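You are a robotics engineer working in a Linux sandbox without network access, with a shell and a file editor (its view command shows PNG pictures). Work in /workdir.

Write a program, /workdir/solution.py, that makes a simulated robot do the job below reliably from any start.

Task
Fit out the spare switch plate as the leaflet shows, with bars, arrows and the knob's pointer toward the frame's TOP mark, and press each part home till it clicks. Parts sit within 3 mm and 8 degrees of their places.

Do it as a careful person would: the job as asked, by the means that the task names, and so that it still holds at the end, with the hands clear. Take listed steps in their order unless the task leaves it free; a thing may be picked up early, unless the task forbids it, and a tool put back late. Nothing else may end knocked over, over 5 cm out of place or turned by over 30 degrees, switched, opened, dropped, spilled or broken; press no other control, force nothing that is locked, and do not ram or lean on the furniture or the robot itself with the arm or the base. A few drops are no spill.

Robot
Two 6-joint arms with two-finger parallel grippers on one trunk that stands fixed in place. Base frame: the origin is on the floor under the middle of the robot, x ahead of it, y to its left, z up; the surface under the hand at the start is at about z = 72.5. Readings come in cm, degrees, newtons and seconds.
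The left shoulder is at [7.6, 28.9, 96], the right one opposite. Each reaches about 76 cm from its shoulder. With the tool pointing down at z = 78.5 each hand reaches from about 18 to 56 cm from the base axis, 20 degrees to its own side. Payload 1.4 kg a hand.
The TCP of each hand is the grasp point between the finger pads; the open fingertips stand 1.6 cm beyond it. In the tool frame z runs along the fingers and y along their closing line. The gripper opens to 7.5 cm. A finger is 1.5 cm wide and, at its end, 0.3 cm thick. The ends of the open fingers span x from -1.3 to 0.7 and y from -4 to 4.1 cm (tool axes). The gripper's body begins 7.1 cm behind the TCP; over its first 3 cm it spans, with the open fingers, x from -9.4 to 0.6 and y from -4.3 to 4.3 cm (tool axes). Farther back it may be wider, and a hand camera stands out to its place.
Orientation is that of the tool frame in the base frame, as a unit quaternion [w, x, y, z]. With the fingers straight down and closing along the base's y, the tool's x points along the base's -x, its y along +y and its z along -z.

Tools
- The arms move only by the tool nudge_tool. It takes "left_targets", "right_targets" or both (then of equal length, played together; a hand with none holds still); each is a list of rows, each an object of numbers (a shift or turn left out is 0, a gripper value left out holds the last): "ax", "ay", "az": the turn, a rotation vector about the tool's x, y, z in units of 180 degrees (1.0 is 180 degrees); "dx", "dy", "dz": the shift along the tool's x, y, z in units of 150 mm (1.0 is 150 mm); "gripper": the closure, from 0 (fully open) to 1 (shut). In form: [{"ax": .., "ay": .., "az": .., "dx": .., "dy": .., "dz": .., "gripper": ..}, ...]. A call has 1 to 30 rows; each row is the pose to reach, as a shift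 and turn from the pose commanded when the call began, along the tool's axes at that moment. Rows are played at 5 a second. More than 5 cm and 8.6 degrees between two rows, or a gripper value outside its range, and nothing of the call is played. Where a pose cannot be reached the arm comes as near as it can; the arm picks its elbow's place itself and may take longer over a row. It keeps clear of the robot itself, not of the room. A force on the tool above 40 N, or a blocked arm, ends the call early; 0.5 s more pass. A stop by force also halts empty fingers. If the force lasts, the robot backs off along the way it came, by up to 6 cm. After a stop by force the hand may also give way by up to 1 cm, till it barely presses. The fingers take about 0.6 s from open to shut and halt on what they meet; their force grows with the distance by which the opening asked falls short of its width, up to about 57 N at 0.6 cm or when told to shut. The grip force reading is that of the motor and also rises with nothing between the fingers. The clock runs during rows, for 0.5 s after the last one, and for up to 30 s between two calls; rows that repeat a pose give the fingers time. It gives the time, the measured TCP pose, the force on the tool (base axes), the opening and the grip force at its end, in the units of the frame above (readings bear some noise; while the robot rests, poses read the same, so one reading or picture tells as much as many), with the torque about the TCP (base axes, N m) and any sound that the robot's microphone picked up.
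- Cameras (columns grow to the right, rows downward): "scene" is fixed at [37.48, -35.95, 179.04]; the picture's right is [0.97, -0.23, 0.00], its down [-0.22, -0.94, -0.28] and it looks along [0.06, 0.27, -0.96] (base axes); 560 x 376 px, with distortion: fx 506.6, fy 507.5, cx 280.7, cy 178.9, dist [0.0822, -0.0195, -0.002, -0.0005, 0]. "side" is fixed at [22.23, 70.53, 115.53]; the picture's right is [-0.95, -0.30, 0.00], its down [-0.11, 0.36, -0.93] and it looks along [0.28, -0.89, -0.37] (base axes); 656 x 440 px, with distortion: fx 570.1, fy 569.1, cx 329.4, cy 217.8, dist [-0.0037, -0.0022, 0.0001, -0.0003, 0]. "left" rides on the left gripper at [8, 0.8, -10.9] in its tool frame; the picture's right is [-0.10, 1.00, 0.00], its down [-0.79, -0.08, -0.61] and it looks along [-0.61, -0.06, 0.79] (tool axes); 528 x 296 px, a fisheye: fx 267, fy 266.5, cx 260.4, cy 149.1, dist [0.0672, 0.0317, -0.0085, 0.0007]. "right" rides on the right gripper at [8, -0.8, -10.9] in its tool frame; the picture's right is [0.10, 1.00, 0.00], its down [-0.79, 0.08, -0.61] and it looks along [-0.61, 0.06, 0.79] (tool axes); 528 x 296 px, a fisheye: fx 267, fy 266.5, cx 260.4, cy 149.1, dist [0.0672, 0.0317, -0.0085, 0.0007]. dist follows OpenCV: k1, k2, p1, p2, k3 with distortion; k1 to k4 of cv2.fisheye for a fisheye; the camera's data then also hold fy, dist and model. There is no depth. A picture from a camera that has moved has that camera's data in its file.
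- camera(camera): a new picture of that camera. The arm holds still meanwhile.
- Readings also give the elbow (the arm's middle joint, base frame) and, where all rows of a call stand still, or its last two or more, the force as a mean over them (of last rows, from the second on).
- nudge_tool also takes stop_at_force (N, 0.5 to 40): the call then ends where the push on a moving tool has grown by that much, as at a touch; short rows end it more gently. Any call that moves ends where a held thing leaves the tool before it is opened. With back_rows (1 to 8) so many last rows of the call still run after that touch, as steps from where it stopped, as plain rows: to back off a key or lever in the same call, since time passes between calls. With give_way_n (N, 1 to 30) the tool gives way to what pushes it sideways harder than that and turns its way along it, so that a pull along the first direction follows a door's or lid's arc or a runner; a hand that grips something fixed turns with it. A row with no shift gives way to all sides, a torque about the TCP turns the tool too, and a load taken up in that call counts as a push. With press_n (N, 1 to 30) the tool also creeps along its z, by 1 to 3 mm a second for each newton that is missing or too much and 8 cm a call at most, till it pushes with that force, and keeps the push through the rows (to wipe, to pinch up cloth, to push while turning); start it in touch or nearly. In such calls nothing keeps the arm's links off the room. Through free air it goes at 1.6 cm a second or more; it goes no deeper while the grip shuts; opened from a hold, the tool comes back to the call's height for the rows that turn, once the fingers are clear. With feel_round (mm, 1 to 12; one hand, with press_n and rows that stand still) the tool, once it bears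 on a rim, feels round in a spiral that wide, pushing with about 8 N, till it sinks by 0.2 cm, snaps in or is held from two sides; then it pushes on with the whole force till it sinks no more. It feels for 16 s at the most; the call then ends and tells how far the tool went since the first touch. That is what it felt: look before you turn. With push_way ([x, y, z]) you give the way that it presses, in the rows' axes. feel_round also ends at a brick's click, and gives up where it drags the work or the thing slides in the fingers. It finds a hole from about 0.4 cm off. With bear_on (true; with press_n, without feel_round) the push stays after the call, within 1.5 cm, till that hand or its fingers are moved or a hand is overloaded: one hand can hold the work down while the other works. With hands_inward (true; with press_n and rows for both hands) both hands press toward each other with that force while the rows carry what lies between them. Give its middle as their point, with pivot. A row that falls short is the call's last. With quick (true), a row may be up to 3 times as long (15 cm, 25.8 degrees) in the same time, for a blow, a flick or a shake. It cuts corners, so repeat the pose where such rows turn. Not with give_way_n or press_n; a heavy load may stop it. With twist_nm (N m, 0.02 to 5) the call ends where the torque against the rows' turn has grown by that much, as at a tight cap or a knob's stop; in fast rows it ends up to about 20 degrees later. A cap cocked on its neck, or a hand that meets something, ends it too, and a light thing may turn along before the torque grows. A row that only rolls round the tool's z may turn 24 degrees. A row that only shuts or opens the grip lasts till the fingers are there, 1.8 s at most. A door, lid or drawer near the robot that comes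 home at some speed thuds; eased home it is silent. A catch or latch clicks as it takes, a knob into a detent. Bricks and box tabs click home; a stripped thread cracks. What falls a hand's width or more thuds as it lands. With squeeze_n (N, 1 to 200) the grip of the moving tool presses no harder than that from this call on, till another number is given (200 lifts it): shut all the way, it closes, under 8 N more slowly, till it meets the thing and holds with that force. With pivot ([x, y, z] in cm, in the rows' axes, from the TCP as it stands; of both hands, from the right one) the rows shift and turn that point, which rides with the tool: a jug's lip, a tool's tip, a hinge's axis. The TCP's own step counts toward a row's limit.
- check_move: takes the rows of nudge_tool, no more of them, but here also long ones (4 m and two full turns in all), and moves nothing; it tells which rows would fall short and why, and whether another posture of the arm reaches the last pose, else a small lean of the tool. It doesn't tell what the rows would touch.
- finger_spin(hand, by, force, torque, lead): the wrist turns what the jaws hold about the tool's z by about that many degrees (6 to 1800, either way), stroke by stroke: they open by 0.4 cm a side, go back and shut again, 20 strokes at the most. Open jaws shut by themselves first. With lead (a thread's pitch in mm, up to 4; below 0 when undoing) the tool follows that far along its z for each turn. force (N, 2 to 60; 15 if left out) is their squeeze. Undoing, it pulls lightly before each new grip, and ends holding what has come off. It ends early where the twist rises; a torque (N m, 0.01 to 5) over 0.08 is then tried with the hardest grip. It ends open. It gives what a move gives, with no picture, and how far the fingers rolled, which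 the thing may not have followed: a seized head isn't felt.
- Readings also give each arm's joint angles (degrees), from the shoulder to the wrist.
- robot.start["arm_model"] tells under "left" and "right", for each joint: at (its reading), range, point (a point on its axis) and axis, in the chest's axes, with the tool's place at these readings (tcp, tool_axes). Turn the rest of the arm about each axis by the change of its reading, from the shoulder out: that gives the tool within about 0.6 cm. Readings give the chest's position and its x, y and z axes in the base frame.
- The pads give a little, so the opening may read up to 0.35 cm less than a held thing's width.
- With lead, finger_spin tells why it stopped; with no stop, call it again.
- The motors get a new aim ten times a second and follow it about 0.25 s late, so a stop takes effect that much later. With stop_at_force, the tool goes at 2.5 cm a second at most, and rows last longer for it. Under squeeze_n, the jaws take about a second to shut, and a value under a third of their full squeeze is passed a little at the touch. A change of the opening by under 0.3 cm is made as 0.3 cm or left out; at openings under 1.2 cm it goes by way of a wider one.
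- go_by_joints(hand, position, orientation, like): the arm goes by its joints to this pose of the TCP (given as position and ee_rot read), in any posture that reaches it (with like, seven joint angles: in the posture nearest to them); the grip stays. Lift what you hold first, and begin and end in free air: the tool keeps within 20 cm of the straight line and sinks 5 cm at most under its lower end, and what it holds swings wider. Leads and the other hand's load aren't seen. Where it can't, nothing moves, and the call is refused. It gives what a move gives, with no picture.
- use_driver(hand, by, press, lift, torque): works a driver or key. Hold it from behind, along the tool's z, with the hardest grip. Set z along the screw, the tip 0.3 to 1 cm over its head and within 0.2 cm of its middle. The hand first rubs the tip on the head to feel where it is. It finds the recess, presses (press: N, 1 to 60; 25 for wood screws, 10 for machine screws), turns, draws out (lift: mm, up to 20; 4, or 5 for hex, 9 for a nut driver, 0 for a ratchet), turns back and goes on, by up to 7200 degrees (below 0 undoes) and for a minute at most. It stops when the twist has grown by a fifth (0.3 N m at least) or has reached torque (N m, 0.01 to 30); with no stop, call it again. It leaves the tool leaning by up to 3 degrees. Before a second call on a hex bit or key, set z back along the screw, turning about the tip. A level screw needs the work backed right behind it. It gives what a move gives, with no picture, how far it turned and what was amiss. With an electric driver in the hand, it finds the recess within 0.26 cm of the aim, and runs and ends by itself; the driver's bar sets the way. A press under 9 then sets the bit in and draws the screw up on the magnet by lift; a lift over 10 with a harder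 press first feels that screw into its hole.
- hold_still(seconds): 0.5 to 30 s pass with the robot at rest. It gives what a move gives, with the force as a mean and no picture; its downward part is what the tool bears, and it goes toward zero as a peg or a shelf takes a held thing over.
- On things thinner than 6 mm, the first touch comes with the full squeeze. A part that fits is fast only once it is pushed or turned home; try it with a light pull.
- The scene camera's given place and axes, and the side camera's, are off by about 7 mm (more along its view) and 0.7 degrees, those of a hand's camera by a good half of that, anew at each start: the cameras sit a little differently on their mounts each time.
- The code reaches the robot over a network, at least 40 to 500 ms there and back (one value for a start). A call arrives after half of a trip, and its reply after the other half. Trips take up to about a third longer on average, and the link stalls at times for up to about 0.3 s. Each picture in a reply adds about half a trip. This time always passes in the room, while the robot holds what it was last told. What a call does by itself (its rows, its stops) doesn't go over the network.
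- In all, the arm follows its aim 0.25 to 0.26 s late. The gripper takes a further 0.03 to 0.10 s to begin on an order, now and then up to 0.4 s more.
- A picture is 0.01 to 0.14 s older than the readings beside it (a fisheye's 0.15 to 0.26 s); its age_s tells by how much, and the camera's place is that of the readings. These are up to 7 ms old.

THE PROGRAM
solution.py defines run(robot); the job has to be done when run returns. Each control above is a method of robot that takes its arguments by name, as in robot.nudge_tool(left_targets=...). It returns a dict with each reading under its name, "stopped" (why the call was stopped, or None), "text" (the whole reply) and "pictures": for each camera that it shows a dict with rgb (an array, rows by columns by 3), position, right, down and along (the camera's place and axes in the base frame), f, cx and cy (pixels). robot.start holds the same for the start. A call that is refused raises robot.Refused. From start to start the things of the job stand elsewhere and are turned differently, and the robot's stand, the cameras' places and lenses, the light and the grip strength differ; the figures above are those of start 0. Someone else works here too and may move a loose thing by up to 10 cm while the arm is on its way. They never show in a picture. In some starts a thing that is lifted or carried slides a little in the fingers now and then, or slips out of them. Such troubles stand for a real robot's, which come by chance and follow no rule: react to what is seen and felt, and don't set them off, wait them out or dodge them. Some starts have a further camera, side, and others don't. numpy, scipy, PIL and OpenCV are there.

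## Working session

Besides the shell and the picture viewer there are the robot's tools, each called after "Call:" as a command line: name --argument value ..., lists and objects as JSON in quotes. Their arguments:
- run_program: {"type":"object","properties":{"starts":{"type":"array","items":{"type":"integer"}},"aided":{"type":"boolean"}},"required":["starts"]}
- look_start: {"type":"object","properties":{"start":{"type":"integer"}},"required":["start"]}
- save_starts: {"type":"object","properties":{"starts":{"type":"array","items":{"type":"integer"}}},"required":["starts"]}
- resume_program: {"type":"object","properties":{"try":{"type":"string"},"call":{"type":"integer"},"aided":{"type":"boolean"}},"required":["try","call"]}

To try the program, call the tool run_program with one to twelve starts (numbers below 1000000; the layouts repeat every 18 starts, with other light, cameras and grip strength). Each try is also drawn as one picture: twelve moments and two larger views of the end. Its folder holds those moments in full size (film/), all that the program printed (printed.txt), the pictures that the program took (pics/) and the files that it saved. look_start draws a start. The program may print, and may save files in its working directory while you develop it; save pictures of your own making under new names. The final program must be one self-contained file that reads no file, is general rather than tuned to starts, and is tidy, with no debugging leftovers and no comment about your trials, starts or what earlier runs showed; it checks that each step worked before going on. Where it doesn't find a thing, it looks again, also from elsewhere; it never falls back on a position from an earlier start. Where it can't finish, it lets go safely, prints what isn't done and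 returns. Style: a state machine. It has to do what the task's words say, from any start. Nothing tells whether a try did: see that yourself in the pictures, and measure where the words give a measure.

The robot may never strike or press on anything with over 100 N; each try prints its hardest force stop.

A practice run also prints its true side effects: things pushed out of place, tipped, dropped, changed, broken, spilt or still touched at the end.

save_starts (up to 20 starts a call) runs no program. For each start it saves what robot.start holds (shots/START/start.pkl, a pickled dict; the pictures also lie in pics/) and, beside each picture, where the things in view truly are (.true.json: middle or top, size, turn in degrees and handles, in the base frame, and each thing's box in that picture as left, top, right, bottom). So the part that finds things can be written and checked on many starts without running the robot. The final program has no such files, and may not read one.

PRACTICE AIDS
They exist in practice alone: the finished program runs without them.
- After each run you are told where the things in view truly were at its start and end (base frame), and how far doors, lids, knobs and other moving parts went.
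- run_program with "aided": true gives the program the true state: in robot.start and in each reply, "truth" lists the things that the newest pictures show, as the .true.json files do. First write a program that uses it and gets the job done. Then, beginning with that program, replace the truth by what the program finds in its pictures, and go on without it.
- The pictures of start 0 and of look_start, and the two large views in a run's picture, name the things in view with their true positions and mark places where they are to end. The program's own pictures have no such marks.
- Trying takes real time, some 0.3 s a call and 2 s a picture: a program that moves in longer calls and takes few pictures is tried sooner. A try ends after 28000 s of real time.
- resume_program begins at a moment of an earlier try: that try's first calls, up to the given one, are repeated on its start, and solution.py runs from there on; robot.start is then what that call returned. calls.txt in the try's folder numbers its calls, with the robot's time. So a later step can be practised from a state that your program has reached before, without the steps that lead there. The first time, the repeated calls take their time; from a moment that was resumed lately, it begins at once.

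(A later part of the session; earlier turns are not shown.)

```bash
cd /workdir; cat src/p5.py src/p5b.py
```

```text
# ---------------------------------------------------------------- the arms

class Rig:
    """Kalman filter on the errors of the robot, in a world that is tied to the frame.

    The robot's stand has a shift and a turn. Each arm has joint offsets, a shift of its shoulder, a twist of its
    camera, and further joint offsets that hold only near one posture.
    """
    JOINTS, SHOULDER, MOUNT, LOCAL = np.arange(6), np.arange(6, 9), np.arange(9, 15), np.arange(15, 21)
    LOCAL_SPREAD = np.array([0.1, 0.15, 0.2, 0.25, 0.3, 0.3])
    FIRST = {'left': 3, 'right': 24}

    def __init__(self):
        arm = np.r_[0.7, 1.2, 1.5, 2.5, 2.0, 2.5, 0.7, 0.5, 0.35, 0.25, 0.25, 0.45, [0.008] * 3, self.LOCAL_SPREAD]
        self.x, self.P = np.zeros(45), np.diag(np.r_[1.8, 1.8, 0.5, arm, arm] ** 2)
        self.postures = {}

    def errors(self, hand, x=None):
        """Pose of the arm's base, offsets of its joints, and the camera's pose on the tool."""
        x = self.x if x is None else x
        own = x[self.FIRST[hand]:]
        base = shift(x[0], x[1]) @ turn('z', x[2]) @ pose(p=own[self.SHOULDER])
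        return base, own[self.JOINTS] + own[self.LOCAL], MOUNTS[hand] @ twist(own[self.MOUNT])

    def tool(self, hand, q, x=None):
        base, offsets, _ = self.errors(hand, x)
        return base @ forward(hand, q + offsets)

    def camera(self, hand, q, x=None):
        return self.tool(hand, q, x) @ self.errors(hand, x)[2]

    def joints(self, hand, T):
        """The joint angles to ask for, to bring the tool truly to these poses."""
        base, offsets, _ = self.errors(hand)
        return joints(hand, inv(base) @ T) - offsets

    def move_on(self, hand, q):
        """Forgets as much of the local offsets as the posture has changed."""
        kept = 0.9 * np.exp(-np.linalg.norm(q - self.postures.get(hand, q)) / 30)
        self.postures[hand], local = q, self.FIRST[hand] + self.LOCAL
        self.x[local] *= kept
        self.P[local] *= kept
        self.P[:, local] *= kept
        self.P[local, local] += (1 - kept ** 2) * self.LOCAL_SPREAD ** 2

    def doubt(self, hand):
        """Allows for larger local offsets than usual."""
        local = self.FIRST[hand] + self.LOCAL
        self.P[local, local] += (3 * self.LOCAL_SPREAD) ** 2

    def expect(self, model):
        """The pose that a model of the errors gives, its Jacobian and its information."""
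        T = model(self.x)
        J = np.array([between(T, model(self.x + step)) for step in 1e-4 * np.eye(len(self.x))]).T / 1e-4
        return T, J, np.linalg.inv(J @ self.P @ J.T + 1e-10 * np.eye(6))

    def learn(self, model, T, information):
        """Takes in a pose that was fitted under the model's own prior, and what the picture told of it."""
        _, J, prior = self.expect(model)
        gain = self.P @ J.T @ prior
        for _ in range(3):
            self.x = self.x + gain @ between(model(self.x), T)
        information = information @ np.linalg.inv(np.eye(6) + np.linalg.inv(sigmas(*[0.04] * 3, *[0.12] * 3)) @ information)
        self.P = self.P - gain @ (np.linalg.inv(prior) - np.linalg.inv(prior + information)) @ gain.T


class Trouble(Exception):
    """A step did not work."""


def paced(hand, path, length, angle):
    """As few of a dense path's postures as keep each row within a length and an angle."""
    path = within_limits(path)
    poses = forward(hand, path)
    steps = inv(poses[:-1]) @ poses[1:]
    turns = np.maximum(np.degrees(np.linalg.norm(rotvec(steps[:, :3, :3]), axis=1)), np.abs(np.diff(path, axis=0)).max(1))
    costs = np.maximum(np.linalg.norm(steps[:, :3, 3], axis=1) / length, turns / angle)
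    spent = np.r_[0, np.cumsum(costs + 1e-9)]
    marks = np.linspace(0, spent[-1], int(spent[-1]) + 2)[1:]
    return np.stack([np.interp(marks, spent, joint) for joint in path.T], 1)


class Arm:
    """One arm. Poses that it takes and gives are true ones, as far as the rig knows."""
    SHAKE = np.outer(np.repeat([0.6, -0.48, 0.36, -0.26, 0.17, -0.09, 0], 2), [0.7, 1, -1, 1, 1, 1])

    def __init__(self, robot, rig, hand):
        self.robot, self.rig, self.hand, self.clicks = robot, rig, hand, 0
        self.note(robot.start)
        self.aim = self.q

    def note(self, reply):
        w, x, y, z = reply[self.hand + '_ee_rot']
        self.q = joints(self.hand, pose(Rotation.from_quat([x, y, z, w]).as_matrix(), reply[self.hand + '_position']))
        self.opening, self.reply = reply[self.hand + '_gripper_width'], reply
        self.clicks += any(sound in str(reply.get('heard')) for sound in ('snap', 'click'))

    @property
    def tool(self):
        return self.rig.tool(self.hand, self.q)

    @property
    def aimed(self):
        return self.rig.tool(self.hand, self.aim)

    def play(self, path, opening=None, lag=3.0):
        """Plays postures as rows. If the arm is stopped or lags too far, it aims at where it has got to."""
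        for first in range(0, len(path), 30):
            part = within_limits(np.array(path[first:first + 30]))
            start = forward(self.hand, self.aim)
            rows = [dict(zip(('dx', 'dy', 'dz', 'ax', 'ay', 'az'), (between(start, T) / np.repeat([15, np.pi], 3)).tolist()))
                    for T in forward(self.hand, part)]
            if opening is not None:
                rows = [dict(row, gripper=float(np.clip(1 - opening / 7.5, 0, 1))) for row in rows]
            self.note(self.robot.nudge_tool(**{self.hand + '_targets': rows}))
            self.aim = part[-1]
            if self.reply['stopped'] or apart(self.aimed, self.tool)[0] > lag:
                self.aim = self.q
                raise Trouble(self.reply['stopped'] or f'the {self.hand} arm fell short')

    def straight(self, A, B):
        """Dense postures along the straight way between two poses."""
        return self.rig.joints(self.hand, A @ twist(np.linspace(0, 1, 25)[:, None] * between(A, B)))

    def line(self, *poses, step=2.0, shake=0.0):
        """Goes straight from pose to pose. A fading shake at the end frees the joints from their friction."""
        legs = [paced(self.hand, self.straight(A, B), step, 5) for A, B in zip((self.aimed,) + poses, poses)]
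        self.play(np.vstack(legs + [legs[-1][-1] + shake * self.SHAKE] * bool(shake)))

    def settle(self, T, within=0.3):
        """Goes the short way to a pose in free air, and takes the place where it comes to rest for its aim."""
        for _ in range(4):
            self.line(T, step=1.2, shake=0.9)
            self.aim = self.q
            miss = apart(T, self.tool)[0]
            LOG.append(('settle', (T - self.tool)[:3, 3]))
            if not within < miss < 1:
                break

    def relax(self):
        """Takes back whatever the arm presses with."""
        self.play(paced(self.hand, np.linspace(self.aim, self.q, 25), 2.5, 6))

    def press(self, point, forces):
        """Presses straight down with a point of the tool, harder and harder till it clicks. Tells whether it did."""
        clicks = self.clicks
        with contextlib.suppress(Trouble):
            for force in forces:
                aim = pushing(self.hand, self.q, point, -force * UP)
                self.play(paced(self.hand, np.linspace(self.aim, aim, 25), 1.2, 4), lag=np.inf)
                LOG.append(('press', force, xf(self.tool, point), self.reply[self.hand + '_contact_force'], self.clicks - clicks))
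                if self.clicks > clicks:
                    break
        self.relax()
        return self.clicks > clicks

    def grip(self, opening):
        self.play([self.aim] * 4, opening)


# ---------------------------------------------------------------- grips and plans

def thinned(points, cell):
    return points[np.unique((points / cell).round(), axis=0, return_index=True)[1]]


class Relief:
    """The heights of the things on the table, on a fine grid."""
    CORNER, CELL, SIZE = np.array([10.0, -70.0]), 0.1, np.array([760, 1400])
    TIPS = np.vstack([FINGER.corners, thinned(FINGER.edge[FINGER.edge[:, 2] > -2.5], 0.7), thinned(FINGER.edge[FINGER.edge[:, 2] < -2.5], 2)])
    BULK = np.vstack([HAND.corners, thinned(np.vstack([HAND.edge, HAND.spots]), 2.5)])
    BULK = BULK[BULK[:, 2] > -15]

    def __init__(self, bodies):
        self.heights, self.maps = np.full(self.SIZE, TABLE, np.float32), {}
        for corners in sorted((xf(T, corners) for shape, T in bodies for corners, _ in shape.solids), key=lambda c: c[:, 2].max()):
            cells = ((corners[:, :2] - self.CORNER) / self.CELL).round().astype(np.int32)
            cv2.fillConvexPoly(self.heights, cv2.convexHull(cells[:, ::-1].copy()), corners[:, 2].max())

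    def under(self, points, margin):
        """The greatest height within a margin round each point."""
        if margin not in self.maps:
            self.maps[margin] = cv2.dilate(self.heights, np.ones((2 * round(margin / self.CELL) + 1,) * 2, np.uint8))
        i, j = np.moveaxis(np.clip((points[..., :2] - self.CORNER) / self.CELL + 0.5, 0, self.SIZE - 1).astype(int), -1, 0)
        return self.maps[margin][i, j]

    def gap(self, points, margin):
        return (points[..., 2] - self.under(points, margin)).min(-1)

    def tool_gap(self, tools, openings, margin):
        """How far the gripper could sink from each of these poses."""
        gaps = [self.gap(xf(tools, self.BULK), margin + 1.0)]
        for s in (1, -1):
            finger = tools.copy()
            finger[:, :3, 3] += tools[:, :3, 1] * np.reshape(openings, (-1, 1)) * s / 2
            gaps.append(self.gap(xf(finger, self.TIPS * (1, s, 1)), margin))
        return np.min(gaps, axis=0)

    def free_spots(self, count=3):
        """Places near the robot with room round them, the best first."""
        room = cv2.distanceTransform((self.heights < TABLE + 0.2).astype(np.uint8), cv2.DIST_L2, 3) * self.CELL
        spots = np.mgrid[29:47:1.0, -36:37:1.0].reshape(2, -1).T
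        worth = np.minimum(room[tuple(((spots - self.CORNER) / self.CELL).astype(int).T)], 9)
        worth -= 0.1 * np.abs(spots[:, 1]) + 0.15 * np.abs(spots[:, 0] - 35)
        chosen = []
        for _ in range(count):
            chosen.append(spots[worth.argmax()])
            worth[np.linalg.norm(spots - chosen[-1], axis=1) < 12] = -np.inf
        return np.c_[chosen, np.full(count, TABLE)]


Handle = collections.namedtuple('Handle', 'closing width points bites cost')
Pick = collections.namedtuple('Pick', 'hand tool grip width')
X, Y, Z = np.eye(3)
RIM = (BODY + FACE) / 2
ROLLS = np.arange(-180, 180, 7.5)
SIDES = (1, -1)


def round_handles(width, z, bites, cost):
    return [Handle(turn('z', angle)[:3, 0], width, [(0, 0, z)], bites, cost) for angle in range(0, 180, 15)]


def rail_handle(side, lean):
    """A pinch of the cover's long rail so shallow that the inner finger stays above the modules."""
    closing = np.array([0, side * np.cos(np.radians(lean)), -np.sin(np.radians(lean))])
    width = closing @ (0, side * 2.12, -0.6)
    return Handle(closing, width, [(x, side * 2.33, 0.6) + closing * width / 2 for x in (-1.2, 0, 1.2)], (0.35,), 0.02 * abs(lean - 12))


def across(z, bite, cost, offsets=(0,)):
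    return Handle(Z, z, [(x, y, z / 2) for x in (-0.25, 0.25) for y in offsets], (bite,), cost)


NARROW = [Handle(Y, 4.47, [(x, 0, RIM) for x in (-0.35, 0, 0.35)], (0.5, 0.9), 0), Handle(X, 2.16, [(0, 0, RIM)], (0.8,), 0.3),
          Handle(Y, 3.76, [(0, 0, 0.7)], (0.7,), 0.5), Handle(Y, 3.76, [(x, 0, 0.4) for x in (-0.4, 0.4)], (0.3,), 2.5)]
WIDE = [Handle(Y, 4.47, [(x, 0, RIM) for x in (-1, 0, 1)], (0.8,), 0), Handle(X, 4.41, [(0, y, RIM) for y in (-1, 0, 1)], (0.8,), 0.1),
        Handle(Y, 3.76, [(0, 0, 0.7)], (0.7,), 0.5), Handle(X, 4.02, [(0, 0, 0.7)], (0.7,), 0.5)]
HANDLES = {
    'socket': WIDE, 'regulator': WIDE,
    'switch': NARROW + [across(BOSS, 0.6, 0.5), across(BOSS, 0.3, 2.5, (-1.2, 1.2))],
    'blank': NARROW + [across(FACE, 0.6, 0.5), across(FACE, 0.3, 2.5, (-1.2, 1.2))],
    'cover': [rail_handle(side, lean) for side in (1, -1) for lean in (0, 8, 16, 24, 32)],
    'rocker': [Handle(Y, 4.4, [(0, 0, 0.5)], (0.15, 0.3), 0), Handle(X, 2.1, [(0, y, 0.5) for y in (-1.3, 0, 1.3)], (0.15, 0.3), 0.5)],
    'guard': [Handle(Y, 0.52, [(0, 0, 1.55)], (0.2, 0.4), 0)] + round_handles(4.0, 0.8, (0.45,), 1.0),
    'knob': round_handles(2.36, 0.9, (0.45,), 0) + round_handles(2.36, 1.15, (0.25,), 2) + [across(1.48, 0.7, 0.5)],
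}


class Grips:
    """Ways to hold a thing: tool poses in its axes, with widths and costs. Along a row they roll about the closing line."""

    def __init__(self, poses, widths, costs):
        self.poses = np.array(poses)
        self.widths, self.costs = [np.broadcast_to(np.reshape(values, (len(poses), -1)), self.poses.shape[:2]) for values in (widths, costs)]


@functools.lru_cache(None)
def grips_of(name):
    shape, rows = SHAPES[name], []
    for closing, width, points, bites, cost in HANDLES[kind(name)]:
        for point, bite, sign in itertools.product(points, bites, (1, -1)):
            poses = pose(align(Y, sign * closing), point) @ turn('y', ROLLS) @ shift(-0.05, 0, bite - TIP)
            skin = np.vstack([Relief.BULK] + [(Relief.TIPS + (0, width / 2 + 0.1, 0)) * (1, s, 1) for s in (1, -1)])
            clear = shape.depth(xf(poses, skin).reshape(-1, 3)).reshape(len(poses), -1).min(1) > 0
            off_centre = np.linalg.norm(np.subtract(point, np.mean(points, axis=0)))
            rows.append((poses, width, np.where(clear, cost + 0.2 * off_centre + 0.5 * (max(bites) - bite), np.inf)))
    return Grips(*zip(*rows))


def leaning(costs):
    """Costs of setting down, where a thing may be let go at a slant from which it falls onto its foot."""
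    return np.min([np.roll(costs, k, axis=-1) + 0.3 * k * k for k in range(-2, 3)], axis=0)


class Plan:
    """The cheapest way of a part to its seat, by way of set-downs on the table where it needs them."""
    MOVE, PLAY = 3.0, 1.3

    def __init__(self, rig, name, things):
        self.rig, self.name, self.shape, self.grips = rig, name, SHAPES[name], grips_of(name)
        self.around = Relief([(SHAPES[other], T) for other, T in things.items() if other != name])
        self.seat = seat_of(name, things)
        rests = (self.shape.rests[:, None] @ self.shape.twins).reshape(-1, 4, 4)
        rests = rests[np.sort(np.unique(rests[:, 2].round(2) + 0.0, axis=0, return_index=True)[1])][:1 if name == 'cover' else None]
        yaws = turn('z', np.arange(0, 360, 30))
        stops = (pose(p=self.around.free_spots())[:, None, None] @ yaws[:, None] @ rests).reshape(-1, 4, 4)
        self.stops = stops[self.around.gap(xf(stops, self.shape.edge), 1.0) > -0.1]
        seating = self.MOVE + self.seating(self.grips).min((1, 2))
        self.onward = seating
        efforts = self.efforts(self.stops, self.grips, self.around)
        setting = leaning(efforts)
        for _ in range(3):
            self.to_go = (efforts + self.grips.costs + self.onward[:, None]).min((0, 2, 3))
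            self.onward = np.minimum(seating, self.MOVE + (setting + self.to_go[:, None, None]).min(1, initial=np.inf))
        self.everything = Relief([(SHAPES[other], T) for other, T in things.items()])

    def efforts(self, places, grips, relief, play=PLAY, margin=0.3, least=0.12):
        """For each hand, place of the part and grip: what it costs to be there, infinite where the hand cannot."""
        tools = places[:, None, None] @ grips.poses
        costs = np.full((len(SHOULDERS),) + tools.shape[:3], np.inf)
        index = np.argwhere((tools[..., 2, 2] < -0.55) & np.isfinite(grips.costs))
        tools, widths = tools[tuple(index.T)], grips.widths[tuple(index.T[1:])]
        slack = np.array([leeway(self.rig.joints(hand, tools)) for hand in SHOULDERS])
        keep = (slack.max(0) > 3) & clear_of_stand(tools)
        index, tools, slack = index[keep], tools[keep], slack[:, keep]
        gap = relief.tool_gap(tools, np.minimum(widths[keep] + play, 7.5), margin)
        tilt, pitch = np.degrees(np.arccos(np.minimum(-tools[:, 2, 2], 1))), np.degrees(np.arcsin(-tools[:, 2, 0]))
        cost = (tilt / 35) ** 2 + (np.maximum(pitch, 0) / 40) ** 2 + 3 * np.maximum(0.45 - gap, 0) + np.maximum(14 - slack, 0) ** 2 / 60
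        costs[(slice(None), *index.T)] = np.where((slack > 3) & (gap > least), cost, np.inf)
        return costs

    def seating(self, grips, least=0.02):
        """The costs of seating the part, for each hand, side that it comes from, turn that leaves it alike, and grip."""
        fit, twins = FITS[self.name], self.shape.twins
        deepest = self.efforts(self.seat @ shift(z=fit.low) @ twins, grips, self.around, 0.4, 0, least)
        costs = np.stack([deepest + self.efforts(self.seat @ shift(z=-1.5 if self.name in CAPS else -1.0) @ way_in(self.name, side)[0] @ twins, grips, self.around, 0, 0, least)
                          for side in SIDES], 1)
        if self.name == 'cover':
            gripped = (twins[:, None, None] @ grips.poses @ shift(z=TIP))[..., 1, 3]
            costs = np.where(np.multiply.outer(SIDES, gripped) < 0, costs, np.inf)
        return costs

    def first_grip(self, T, shunned=()):
        """The best Pick of the part where it lies, or None. It may meet the part askew, for the fingers turn it as they shut."""
        swivels = np.outer([0, 1, -1, 2, -2], [0, 0, 0, 0, 0, 0.2])
        stretches = RANDOM.normal(size=(300, 6)) * [0.15, 0.15, 0.15, 0.05, 0.05, 0.25]
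        pivot = shift(*xf(T, self.shape.centre))
        for twists in (swivels, stretches):
            places = pivot @ twist(twists) @ inv(pivot) @ T
            costs = self.efforts(places, self.grips, self.everything) + self.grips.costs + self.onward[:, None]
            costs += np.linalg.norm(twists * [4, 4, 4, 20, 20, 10], axis=1)[:, None, None] * max(1, self.shape.radius / 5)
            for pick in shunned:
                alike = ((places[:, None, None] @ self.grips.poses) * pick.tool)[..., :3, :3].sum((-1, -2)) > 2.9
                costs[list(SHOULDERS).index(pick.hand)] += 2.5 * alike
            h, k, m, a = np.unravel_index(costs.argmin(), costs.shape)
            if np.isfinite(costs.min()):
                return Pick(list(SHOULDERS)[h], places[k] @ self.grips.poses[m, a], self.grips.poses[m, a], self.grips.widths[m, a])

    def drag(self, T):
        """The hand whose shut fingertips can draw the part to where it is best taken, their first pose, and the shift; or None."""
        outline, middle = xf(T, thinned(self.shape.edge, 0.5)), xf(T, self.shape.centre)
        shifts = np.array([turn('z', angle)[:3, 0] * length for angle in range(0, 360, 10) for length in (4, 8, 13, 18, 24)])
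        steps = np.linspace(0.2, 1, 9)[:, None, None] * shifts
        free = (self.around.gap(outline + steps[:, :, None], 0.4) > -0.1).all(0) & (middle[0] + shifts[:, 0] < max(middle[0] + 0.1, 60))
        if not free.any():
            return None
        shifts, steps = shifts[free], steps[:, free]
        taking = [self.efforts(pose(p=shifts) @ about(middle, rot(angle * UP)) @ T, self.grips, self.around) for angle in (0, 0.5, 1)]
        taking = np.minimum((taking + self.grips.costs + self.onward[:, None]).min((1, 3, 4)), 30).mean(0)
        yaw, tilt, pitch = np.mgrid[-180:180:15, -60:61:10, -20:41:10].reshape(3, -1)
        tools = shift(*middle[:2], outline[:, 2].max()) @ turn('z', yaw) @ turn('x', tilt) @ turn('y', -pitch) @ DOWN @ shift(z=-TIP)
        options = []
        for hand in SHOULDERS:
            ease = np.minimum(leeway(self.rig.joints(hand, tools)), 14) + 14 * -tools[:, 2, 2]
            ease[self.everything.tool_gap(tools, 0, 0.3) < -0.45] = 0
            for tool in tools[[k for k in np.argsort(-ease)[:25] if ease[k] > 12]]:
                poses = pose(p=steps) @ tool
                slack = leeway(self.rig.joints(hand, np.concatenate([poses, 0 * poses[:1] + tool]))).min(0)
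                clear = (self.around.tool_gap(poses.reshape(-1, 4, 4), 0, 0.6).reshape(steps.shape[:2]) > 0.3).all(0)
                costs = taking + 0.15 * np.linalg.norm(shifts, axis=1) + np.maximum(12 - slack, 0) ** 2 / 30 + 3 * tool[2, 2]
                options += [(costs[k], hand, tool, shifts[k]) for k in np.flatnonzero(clear & (slack > 4))]
        return min(options, key=lambda option: option[0])[1:] if options else None

    def destination(self, hand, grip, width, may_seat=True):
        """The poses that take the part in this grip into its seat; or else its one pose on the table; or none."""
        h, rolls = list(SHOULDERS).index(hand), np.arange(-2, 3)
        fit = FITS[self.name]
        seating = self.seating(Grips([[grip]], width, 0), fit.low - fit.caught)[h, :, :, 0, 0]
        if may_seat and np.isfinite(seating.min()):
            side, twin = np.unravel_index(seating.argmin(), seating.shape)
            return self.seat @ way_in(self.name, SIDES[side]) @ self.shape.twins[twin]
        rolled = grip @ shift(z=TIP - 0.6) @ turn('y', 7.5 * rolls) @ shift(z=0.6 - TIP)
        costs = self.efforts(self.stops, Grips([rolled], width, 0), self.around, least=-0.4)[h, :, 0]
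        costs += 0.3 * rolls ** 2 + np.minimum(self.to_go, 50)[:, None]
        if np.isfinite(costs.min(initial=np.inf)):
            k, a = np.unravel_index(costs.argmin(), costs.shape)
            T = self.stops[k] @ rolled[a] @ inv(grip)
            return [shift(z=TABLE - xf(T, self.shape.corners)[:, 2].min()) @ T]
        return []
```

```bash
cd /workdir; cat src/p1b.py src/p3.py; cat x/rec.py
```

```text
# ---------------------------------------------------------------- the things of the job

BAY = 2.25
FRAME_TOP = 3.95
BODY = 2.4
FACE = 3.17
BOSS = 3.57
SEAT = FRAME_TOP - BODY
COLOURS = ('blue', 'yellow', 'red')
HALVES, QUARTERS = (0, 180), (0, 90, 180, 270)
HOLES = [(0.0, 1.15, 0.33), (-0.94, -1.0, 0.25), (0.94, -1.0, 0.25)]


def module(bays, body, face):
    return [(box(bays * BAY - 0.48, 3.76, 0, BODY), body), (box(bays * BAY - 0.09, 4.47, BODY, FACE), face)]


def switch(colour):
    return Shape(module(1, 'grey', colour) + [(box(1.22, 3.52, FACE, BOSS), colour)], turns=HALVES, usual=(1, 0, 0))


def rocker(colour):
    return Shape([(box(2.1, 4.4, 0, 0.75), 'black')], [(box(1.74, 1.03, 0.75, 0.753, y=1.38), colour)], turns=HALVES)


def raised(solids, z):
    return [(corners + z * UP, material) for corners, material in solids]


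COVER = [(rail, 'black') for rail in ring((24.5, 8.9), (18.26, 4.66), 0, 0.6)]
REST = [(box(13.2, 9.2, 0, 0.38), 'wood')] + [(box(1.2, 9.15, 0.38, 2.8, x=x), 'wood') for x in (-6, 6)]
BOARD = [(box(15, 6.4, 0, 0.9), 'wood')] + [(box(1.05, 3.3, 0.9, 2.1, x=x), 'wood') for x in (-5.2, 0, 5.2)]
SHAPES = {
    'frame': Shape([(wall, 'grey') for wall in ring((20.4, 7.95), (17.68, 3.9), 0, FRAME_TOP)]
                   + [(box(0.32, 3.9, 0, FRAME_TOP, x=k * BAY), 'grey') for k in (-2, -1, 1, 2, 3)]
                   + [(box(17.68, 3.9, 0, 0.4), 'grey')], [(arrow(1.37, 2.7, 3.66, FRAME_TOP, x=-1.49), 'red')], 0.25, HALVES),
    'rest': Shape(REST, [], 0.3, HALVES),
    'full rest': Shape(REST + raised(COVER, 2.8), [], 0.3, HALVES),
    'board': Shape(BOARD, [], 0.3, HALVES),
    'full board': Shape(BOARD + [(box(2.1, 4.4, 1.68, 2.43, x=x), 'black') for x in (-5.2, 0, 5.2)], [], 0.3, HALVES),
    'cover': Shape(COVER, [], 0.25, HALVES),
    'socket': Shape(module(2, 'grey', 'black'), [(disc(r, FACE, FACE + 0.003, x, y, 12), 'hole') for x, y, r in HOLES],
                    turns=QUARTERS),
    'regulator': Shape(module(2, 'grey', 'black'), [(disc(0.3, FACE, 4.05, sides=12), 'grey'),
                                                    (arrow(0.72, 2.04, 1.38, FACE), 'white')], turns=QUARTERS),
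    'blank': Shape(module(1, 'black', 'black'), turns=HALVES, usual=(1, 0, 0)),
    'knob': Shape([(disc(1.18, 0, 1.48, sides=32), 'black')], [(box(0.3, 1.08, 1.48, 1.483, y=0.6), 'white')]),
    'guard': Shape([(disc(2.0, 0.65, 0.92, sides=40), 'white'), (box(2.1, 0.52, 0.92, 2.0), 'white')]
                   + [(disc(r - 0.03, 0, 0.65, x, y, 8), 'white') for x, y, r in HOLES], [(arrow(0.78, 0.88, 1.72, 0.92), 'red')]),
    **{colour + ' switch': switch(colour) for colour in COLOURS},
    **{colour + ' rocker': rocker(colour) for colour in COLOURS},
}

# How a part goes in. Heights above its place: where it meets the rim, where it is caught, and how low the fingers should take it.
# Its slant (degrees) and offset along x and y at the rim: it dips in with one corner, and then slides till that corner bears.
# A part that goes over its seat has negative slants. Last, the height of the face that the fingertips press, how far they
# are apart, and by how many degrees the line between them may leave the part's y.
Fit = collections.namedtuple('Fit', 'rim caught low slants offsets face opening skew')
FITS = {
    'socket': Fit(BODY, 1.7, 0.9, (4.5, 4.5), (0.3, 0.3), FACE, 0, 90),
    'regulator': Fit(BODY, 1.7, 0.9, (4.5, 4.5), (0.3, 0.3), FACE, 2.0, 90),
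    **{colour + ' switch': Fit(BODY, 1.75, 1.2, (7, 4.5), (0.13, 0.3), BOSS, 0, 90) for colour in COLOURS},
    'blank': Fit(BODY, 1.75, 1.2, (7, 4.5), (0.2, 0.3), FACE, 0, 90),
    'cover': Fit(1.0, 1.1, 0.6, (-1.5, -6), (0.25, 0.35), 0.6, 6.6, 20),
    **{colour + ' rocker': Fit(BOSS - FACE, 0.28, 0.12, (-9, -4.5), (x, 0.45), 0.75, 0, 90)
       for colour, x in zip(COLOURS, (-0.35, -0.35, 0.35))},
    'guard': Fit(0.65, 0.4, 0.1, (0, 6), (0, 0.42), 0.92, 1.8, 20),
    'knob': Fit(0.88, 0.5, 0.1, (0, -4), (0, 0.42), 1.48, 0, 90),
}

# The leaflet's order, and each part's place on the frame.
LEAFLET = {
    'socket': shift(-3 * BAY, 0, SEAT),
    'regulator': shift(0, 0, SEAT),
    'blue switch': shift(-1.5 * BAY, 0, SEAT),
    'yellow switch': shift(1.5 * BAY, 0, SEAT),
    'red switch': shift(2.5 * BAY, 0, SEAT),
    'blank': shift(3.5 * BAY, 0, SEAT),
    'cover': shift(z=FRAME_TOP),
    'blue rocker': shift(-1.5 * BAY, 0, SEAT + FACE),
    'yellow rocker': shift(1.5 * BAY, 0, SEAT + FACE),
    'red rocker': shift(2.5 * BAY, 0, SEAT + FACE),
    'guard': shift(-3 * BAY, 0, SEAT + FACE - 0.65),
    'knob': shift(0, 0, SEAT + FACE),
}
CAPS = [name for name in LEAFLET if FITS[name].rim < 1]


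def kind(name):
    return name.split()[-1]


def seat_of(name, things):
    return things['frame'] @ LEAFLET[name]


def off_seat(name, things, T):
    """Shift and rotation vector by which a part at this pose is off its seat."""
    return min((between(seat, T) for seat in seat_of(name, things) @ SHAPES[name].twins), key=lambda off: np.abs(off[3:]).sum())


def way_in(name, side):
    """A part's poses, from its seat's: above the rim, on it, slid along it, and in. It comes from one side along y.

    A round fit has no corner to bear on, so the part goes in zigzags; they are wide because friction holds the soft arm back.
    The cover stays slanted, since a finger is in its window; it drops over the modules as it is let go.
    """
    rim, _, low, slants, offsets = FITS[name][:5]
    along, across = np.sign(offsets) * (1, side), turn('x', slants[1] * side)
    slant, start = turn('y', -slants[0] * along[0]) @ across, along * np.abs(offsets)
    if offsets[0]:
        slide, hold = (1.6, 0.7) if name in CAPS else (0.9 if name == 'cover' else 1.4, 0.3)
        slides = [-slide * along]
    else:
        slides, hold = [(1.6 * (-1) ** k, y) for k, y in enumerate(np.linspace(start[1], -start[1], 14))], 0
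    return np.array([shift(*start, rim + 1.6) @ slant, *[shift(*place, rim - 0.6) @ slant for place in [start, *slides]],
                     shift(*-hold * along, low - 0.8) @ (across if name == 'cover' else np.eye(4))])


# ---------------------------------------------------------------- the robot's build

SHOULDERS = {'left': np.array([6.0, 30.0, 96.0]), 'right': np.array([6.0, -30.0, 96.0])}
LIMITS = np.array([[-120, 120], [-88, 118], [24, 175], [-88, 88], [-88, 88], [-118, 118]])
STIFFNESS = np.array([8000, 8000, 8000, 1000, 1000, 1000])  # N cm per radian
WRIST = np.array([4.4, 0.0, 16.63])
UPPER_ARM, FOREARM = 26.4, np.hypot(24.5, 6.0)


def links(hand, q):
    """Poses of the upper arm, forearm, wrist, hand and tool at the joint angles q (degrees)."""
    a = np.moveaxis(np.asarray(q, float), -1, 0)
    upper = pose(p=SHOULDERS[hand]) @ turn('z', a[0]) @ shift(2.0) @ turn('y', a[1])
    fore = upper @ shift(z=UPPER_ARM) @ turn('y', a[2] - 90)
    wrist = fore @ shift(24.5, 0.0, 6.0) @ turn('y', a[3])
    palm = wrist @ shift(7.4) @ turn('z', a[4]) @ turn('x', a[5]) @ turn('y', 90)
    return upper, fore, wrist, palm, palm @ pose(p=WRIST)


def forward(hand, q):
    return links(hand, q)[-1]


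def joints(hand, T):
    """Joint angles for tool poses. Out of reach, the elbow lies beyond its limit."""
    R = T[..., :3, :3]
    x, y, z = np.moveaxis(T[..., :3, 3] - R @ WRIST - SHOULDERS[hand], -1, 0)
    swing = np.degrees(np.arctan2(y, x))
    M = turn('z', -swing)[..., :3, :3] @ R
    pitch = np.arctan2(-M[..., 2, 2], M[..., 0, 2])
    yaw = np.degrees(np.arcsin(np.clip(M[..., 1, 2], -1, 1)))
    N = (turn('z', -yaw) @ turn('y', -np.degrees(pitch)))[..., :3, :3] @ M
    roll = np.degrees(np.arctan2(N[..., 2, 1], N[..., 1, 1]))
    u, v = np.hypot(x, y) - 2.0 - 7.4 * np.cos(pitch), z + 7.4 * np.sin(pitch)
    d = np.clip(np.hypot(u, v), 2, UPPER_ARM + FOREARM - 1e-6)
    lift = 90 - np.degrees(np.arctan2(v, u) + np.arccos((UPPER_ARM ** 2 + d * d - FOREARM ** 2) / (2 * UPPER_ARM * d)))
    elbow = 180 + np.degrees(np.arctan2(6, 24.5) - np.arccos((UPPER_ARM ** 2 + FOREARM ** 2 - d * d) / (2 * UPPER_ARM * FOREARM)))
    return np.stack([swing, lift, elbow, np.degrees(pitch) - lift - elbow + 90, yaw, roll], -1)


def within_limits(q):
    """The nearest postures that the joints allow. An elbow that is too straight is bent about the line to the wrist."""
    q = q + np.maximum(LIMITS[2, 0] + 1 - q[..., 2:3], 0) * [0, -0.49, 1, -0.51, 0, 0]
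    return np.clip(q, LIMITS[:, 0] + 1, LIMITS[:, 1] - 1)


def pushing(hand, q, point, force):
    """The posture to aim at, for an arm that stays in the posture q to press at a point of its tool with a force."""
    levers = (xf(forward(hand, q + 0.01 * np.eye(6)), point) - xf(forward(hand, q), point)) / np.radians(0.01)
    return q + np.degrees(levers @ force / STIFFNESS)


def leeway(q):
    """Degrees left to the nearest joint limit."""
    return np.minimum(q - LIMITS[:, 0], LIMITS[:, 1] - q).min(-1)


def slab(*levels):
    """Convex solid through rectangles (z, x from, x to, y from, y to)."""
    return np.array([[x, y, z] for z, x0, x1, y0, y1 in levels for x in (x0, x1) for y in (y0, y1)]), 'black'


TIP = 1.62
FINGER = Shape([slab((TIP, -0.55, 0.65, 0, 0.3), (-1.1, -2.95, 0.65, 0, 0.8)),
                slab((-1.1, -2.95, 0.65, 0, 0.8), (-3.5, -5.1, 0.65, 0, 1.8)),
                slab((-3.5, -5.1, 0.65, 0, 1.8), (-4.8, -9.4, 0.65, 0, 2.4), (-5.6, -9.4, 0.65, 0, 2.4))], spacing=0.3)
HAND = Shape([slab((-5.6, -9.4, 0.6, -4.3, 4.3), (-10.1, -9.4, 0.6, -4.3, 4.3)),
              slab((-10.1, -7.6, -1.2, -3.2, 3.2), (-21, -7.6, -1.2, -3.2, 3.2)),
              slab((-11.4, -1.2, 8, -1.5, 1.5), (-12.8, -1.2, 8, -1.5, 1.5)),
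              slab((-10.3, 7.2, 10.8, -2.6, 2.6), (-14.0, 7.2, 10.8, -2.6, 2.6))], spacing=1.0)
LINKS = [Shape([slab((-5, -5, 5, -5, 5), (31, -5, 5, -5, 5))], spacing=5),
         Shape([slab((-4, -4, 29, -4.5, 4.5), (10, -4, 29, -4.5, 4.5))], spacing=5),
         Shape([slab((-4, -4, 12, -4.5, 4.5), (9, -4, 12, -4.5, 4.5))], spacing=5)]
MOUNTS = {hand: pose(Rotation.from_matrix(np.array([[-0.098 * s, 0.995, 0], [-0.787, -0.077 * s, -0.612],
                                                    [-0.609, -0.06 * s, 0.791]]).T).as_matrix(), (8.0, 0.78 * s, -10.9))
          for hand, s in (('left', 1), ('right', -1))}


def fingers(T, opening):
    return [(FINGER, T @ np.diag([1.0, s, 1, 1]) @ shift(y=opening / 2)) for s in (1, -1)]


def gripper(T, opening):
    return fingers(T, opening) + [(HAND, T)]


class FingerOutline:
    """The lines of the two fingers that a hand camera sees against the table."""
    solids, centre, radius = [], np.zeros(3), 0
    CORNERS = np.array([[-5.04, 0.185, -3.5], [-0.54, -0.04, 1.39], [0.81, 0.04, 1.42], [0.61, 0.19, 1.78],
                        [0.52, 0.78, -1.13], [0.46, 2.36, -4.77], [0.58, 2.37, -5.21], [0.78, 2.2, -5.38]])
    STRETCHES = [(0.3, 0.97, 24), (0.15, 0.85, 6), (0.5, 0.5, 1), (0.1, 0.9, 14), (0.06, 0.94, 20), (0.25, 0.75, 4), (0.1, 0.6, 5)]

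    def __init__(self, opening):
        corners = self.CORNERS + (0, opening / 2, 0)
        rows = np.array([[(a + (b - a) * t) * (1, s, 1), unit(b - a) * (1, s, 1)] for s in (1, -1)
                         for a, b, stretch in zip(corners, corners[1:], self.STRETCHES) for t in np.linspace(*stretch)])
        self.edge, self.along = rows[:, 0], rows[:, 1]
        self.normals = np.tile([UP, -UP], (len(rows), 1, 1))

import pickle, time, os
np.set_printoptions(precision=2,suppress=True,linewidth=200)
S6=np.array([1,1,1,57.3,57.3,57.3])
def flush():
    rc=[l for l in LOG if l[0]=='recheck']
    if rc: print('    recheck',' '.join(f'{l[1]}:{l[2]}/{l[3]}' for l in sorted(rc,key=lambda l:l[2])[:4]))
    for l in LOG:
        if l[0]!='recheck': print('   ',*l)
    LOG.clear()
def say(*a): flush(); print(*a)
class Recorder:
    """dev only"""
    def __init__(s,robot): s.r=robot; s.start=robot.start; s.Refused=robot.Refused; s.n=0; s.log=[]; s.t=robot.start['t']
    def __getattr__(s,n):
        def call(**kw):
            r=getattr(s.r,n)(**kw); s.n+=1; s.log.append((n,kw,{k:v for k,v in r.items() if k!='pictures'})); s.t=r.get('t',s.t)
            odd={k:v for k,v in r.items() if k not in('t','pictures','text','stopped') and not k.startswith(('left_','right_','chest')) and 'joints allow' not in k and k!='stops so far'}
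            if odd and n!='camera': LOG.append(('ODD',s.n,odd))
            return r
        return call
    def save(s): pickle.dump(s.log,open('rec.pkl','wb'))
def bright(img): return (np.clip(img[...,::-1]/255*1.4,0,1)**.75*255).astype(np.uint8)
def overlay(view,items,scale=2):
    im=cv2.resize(bright(view.image),None,fx=scale,fy=scale,interpolation=cv2.INTER_CUBIC); scene=[(s,inv(view.T)@T) for s,T in items]
    for i,(sh,T) in enumerate(scene):
        idx,n=visible_edges(view,scene,i,.3)
        for u in view.project(xf(T,sh.edge[idx])): cv2.circle(im,tuple(np.round(((u+.5)*scale-.5)*8).astype(int)),5,(0,255,0) if i==0 else (0,0,255),-1,cv2.LINE_AA,3)
    return im
_refine=Bench.refine
def refine(s,arm,view,bodies,*a,**k):
    g=_refine(s,arm,view,bodies,*a,**k); cv2.imwrite(f'o{s.robot.n:04d}.jpg',overlay(view,[(b.shape,b.T) for b in bodies])[:470,150:900]); return g
Bench.refine=refine
_hv=Bench.hand_view
def hand_view(s,arm): s.last=_hv(s,arm); return s.last
Bench.hand_view=hand_view
_mh=Bench.measure_held
def measure_held(s):
    try: return _mh(s)
    finally: cv2.imwrite(f'o{s.robot.n:04d}.jpg',overlay(s.last,[(SHAPES[s.held.name],s.held.arm.tool@s.held.T)])[:470,150:900])
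Bench.measure_held=measure_held
def keep(job,state):
    b=job.bench; h=b.held and (b.held.arm.hand,)+tuple(b.held[1:]); os.makedirs('st',exist_ok=True)
    pickle.dump(dict(things=b.things,seated=b.seated,tc=b.table_colours,se=b.scene_error,rig=b.rig.__dict__,held=h,aims={k:a.aim for k,a in b.arms.items()},n=b.robot.n,state=state,
        name=job.name,arm=job.arm and job.arm.hand,way=job.way,counts=job.counts,shunned=[tuple(p) for p in job.shunned]),open(f'st/{b.robot.n}.pkl','wb'))
def restore(job,path):
    d=pickle.load(open(path,'rb')); b=job.bench; b.things.update(d['things']); b.seated,b.table_colours,b.scene_error=d['seated'],d['tc'],d['se']; b.rig.__dict__.update(d['rig'])
    h=d['held']; b.held=h and Held(b.arms[h[0]],*h[1:]); b.robot.n=d['n']
    for k,a in b.arms.items(): a.aim=d['aims'][k]
    job.name,job.arm,job.way,job.counts,job.shunned=d['name'],b.arms.get(d['arm']),d['way'],d['counts'],[Pick(*p) for p in d['shunned']]
    if job.name and h: job.plan=Plan(b.rig,job.name,b.things)
    return getattr(job,d['state'])
def werr(A,B):
    """B relative to A in world axes"""
    return np.r_[B[:3,3]-A[:3,3],np.degrees(rotvec(B[:3,:3]@A[:3,:3].T))]
class Stop(Exception): pass
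CFG={}
def traced(name):
    f=getattr(Job,name)
    def g(s):
        say(f'[{s.bench.robot.n} t={s.bench.robot.t:.0f} cpu={time.process_time():.0f}] {s.name} {name}'); keep(s,name)
        if name=='recover':
            CFG['troubles']=CFG.get('troubles',99)-1
            if CFG['troubles']<0: raise Stop
        if (s.name,name)==CFG.get('until') or s.counts[name]>CFG.get('repeat',99): raise Stop
        try: return f(s)
        finally: flush()
    g.__name__=name; setattr(Job,name,g)
for _n in [n for n in vars(Job) if n[0]!='_' and callable(getattr(Job,n)) and getattr(Job,n).__code__.co_argcount==1 and n not in ('offset','lies_on_table','misplaced','clicked') and not isinstance(vars(Job)[n],property)]: traced(_n)
import builtins,re
LINES=[]
AB=dict(calibrate='CAL',choose='',survey='sv',sweep='SWEEP',look='lk',grasp='gr',fetch='FETCH',carry='ca',set_down='sd',gauge='ga',insert='in',press='pr',check='ck',recover='RECOVER',finish='FIN')
def summary(lines,every=False):
    out=[]; cur=None; line=''
    plain=lambda line: re.fullmatch(r' (sv lk gr ca( sd lk gr ca)?( ga)? in pr \* ck|CAL.0.)',line.split(':',1)[1])
    for l in lines:
        m=re.match(r'\[(\d+) t=(\d+) cpu=(\d+)\] (.*) (\w+)$',l)
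        if m:
            n,t,cpu,name,st=m.groups()
            if st=='choose': continue
            if name!=cur:
                if line and (every or not plain(line)): out.append(line)
                cur=name; line=f'{name} @{n}:'
            a=AB.get(st,st); line+=' '+a+(f'({n})' if a.isupper() or line.split().count(a)>=1+(st in('look','grasp','carry')) else '')
        elif l.startswith('    ODD'): line+=' *' if "'snap'" in l else '' if 'left the tool' in l else ' {'+l.strip()[4:70]+'}'
        elif not l.startswith(' '): line+=' <'+l.strip().replace('; the commanded pose is now the measured one','')[:90]+'>'
    return '\n'.join(out+[line])
def run(robot):
    global print
    print=lambda *a: LINES.append(' '.join(map(str,a)))
    robot=Recorder(robot); job=Job(robot)
    try: job.run(restore(job,'/workdir/runs/%s/st/%d.pkl'%CFG['resume']) if 'resume' in CFG else job.calibrate)
    except Stop: say('STOPPED')
    finally: flush(); robot.save(); open('log.txt','w').write('\n'.join(LINES)+'\n'); builtins.print(summary(LINES))
```

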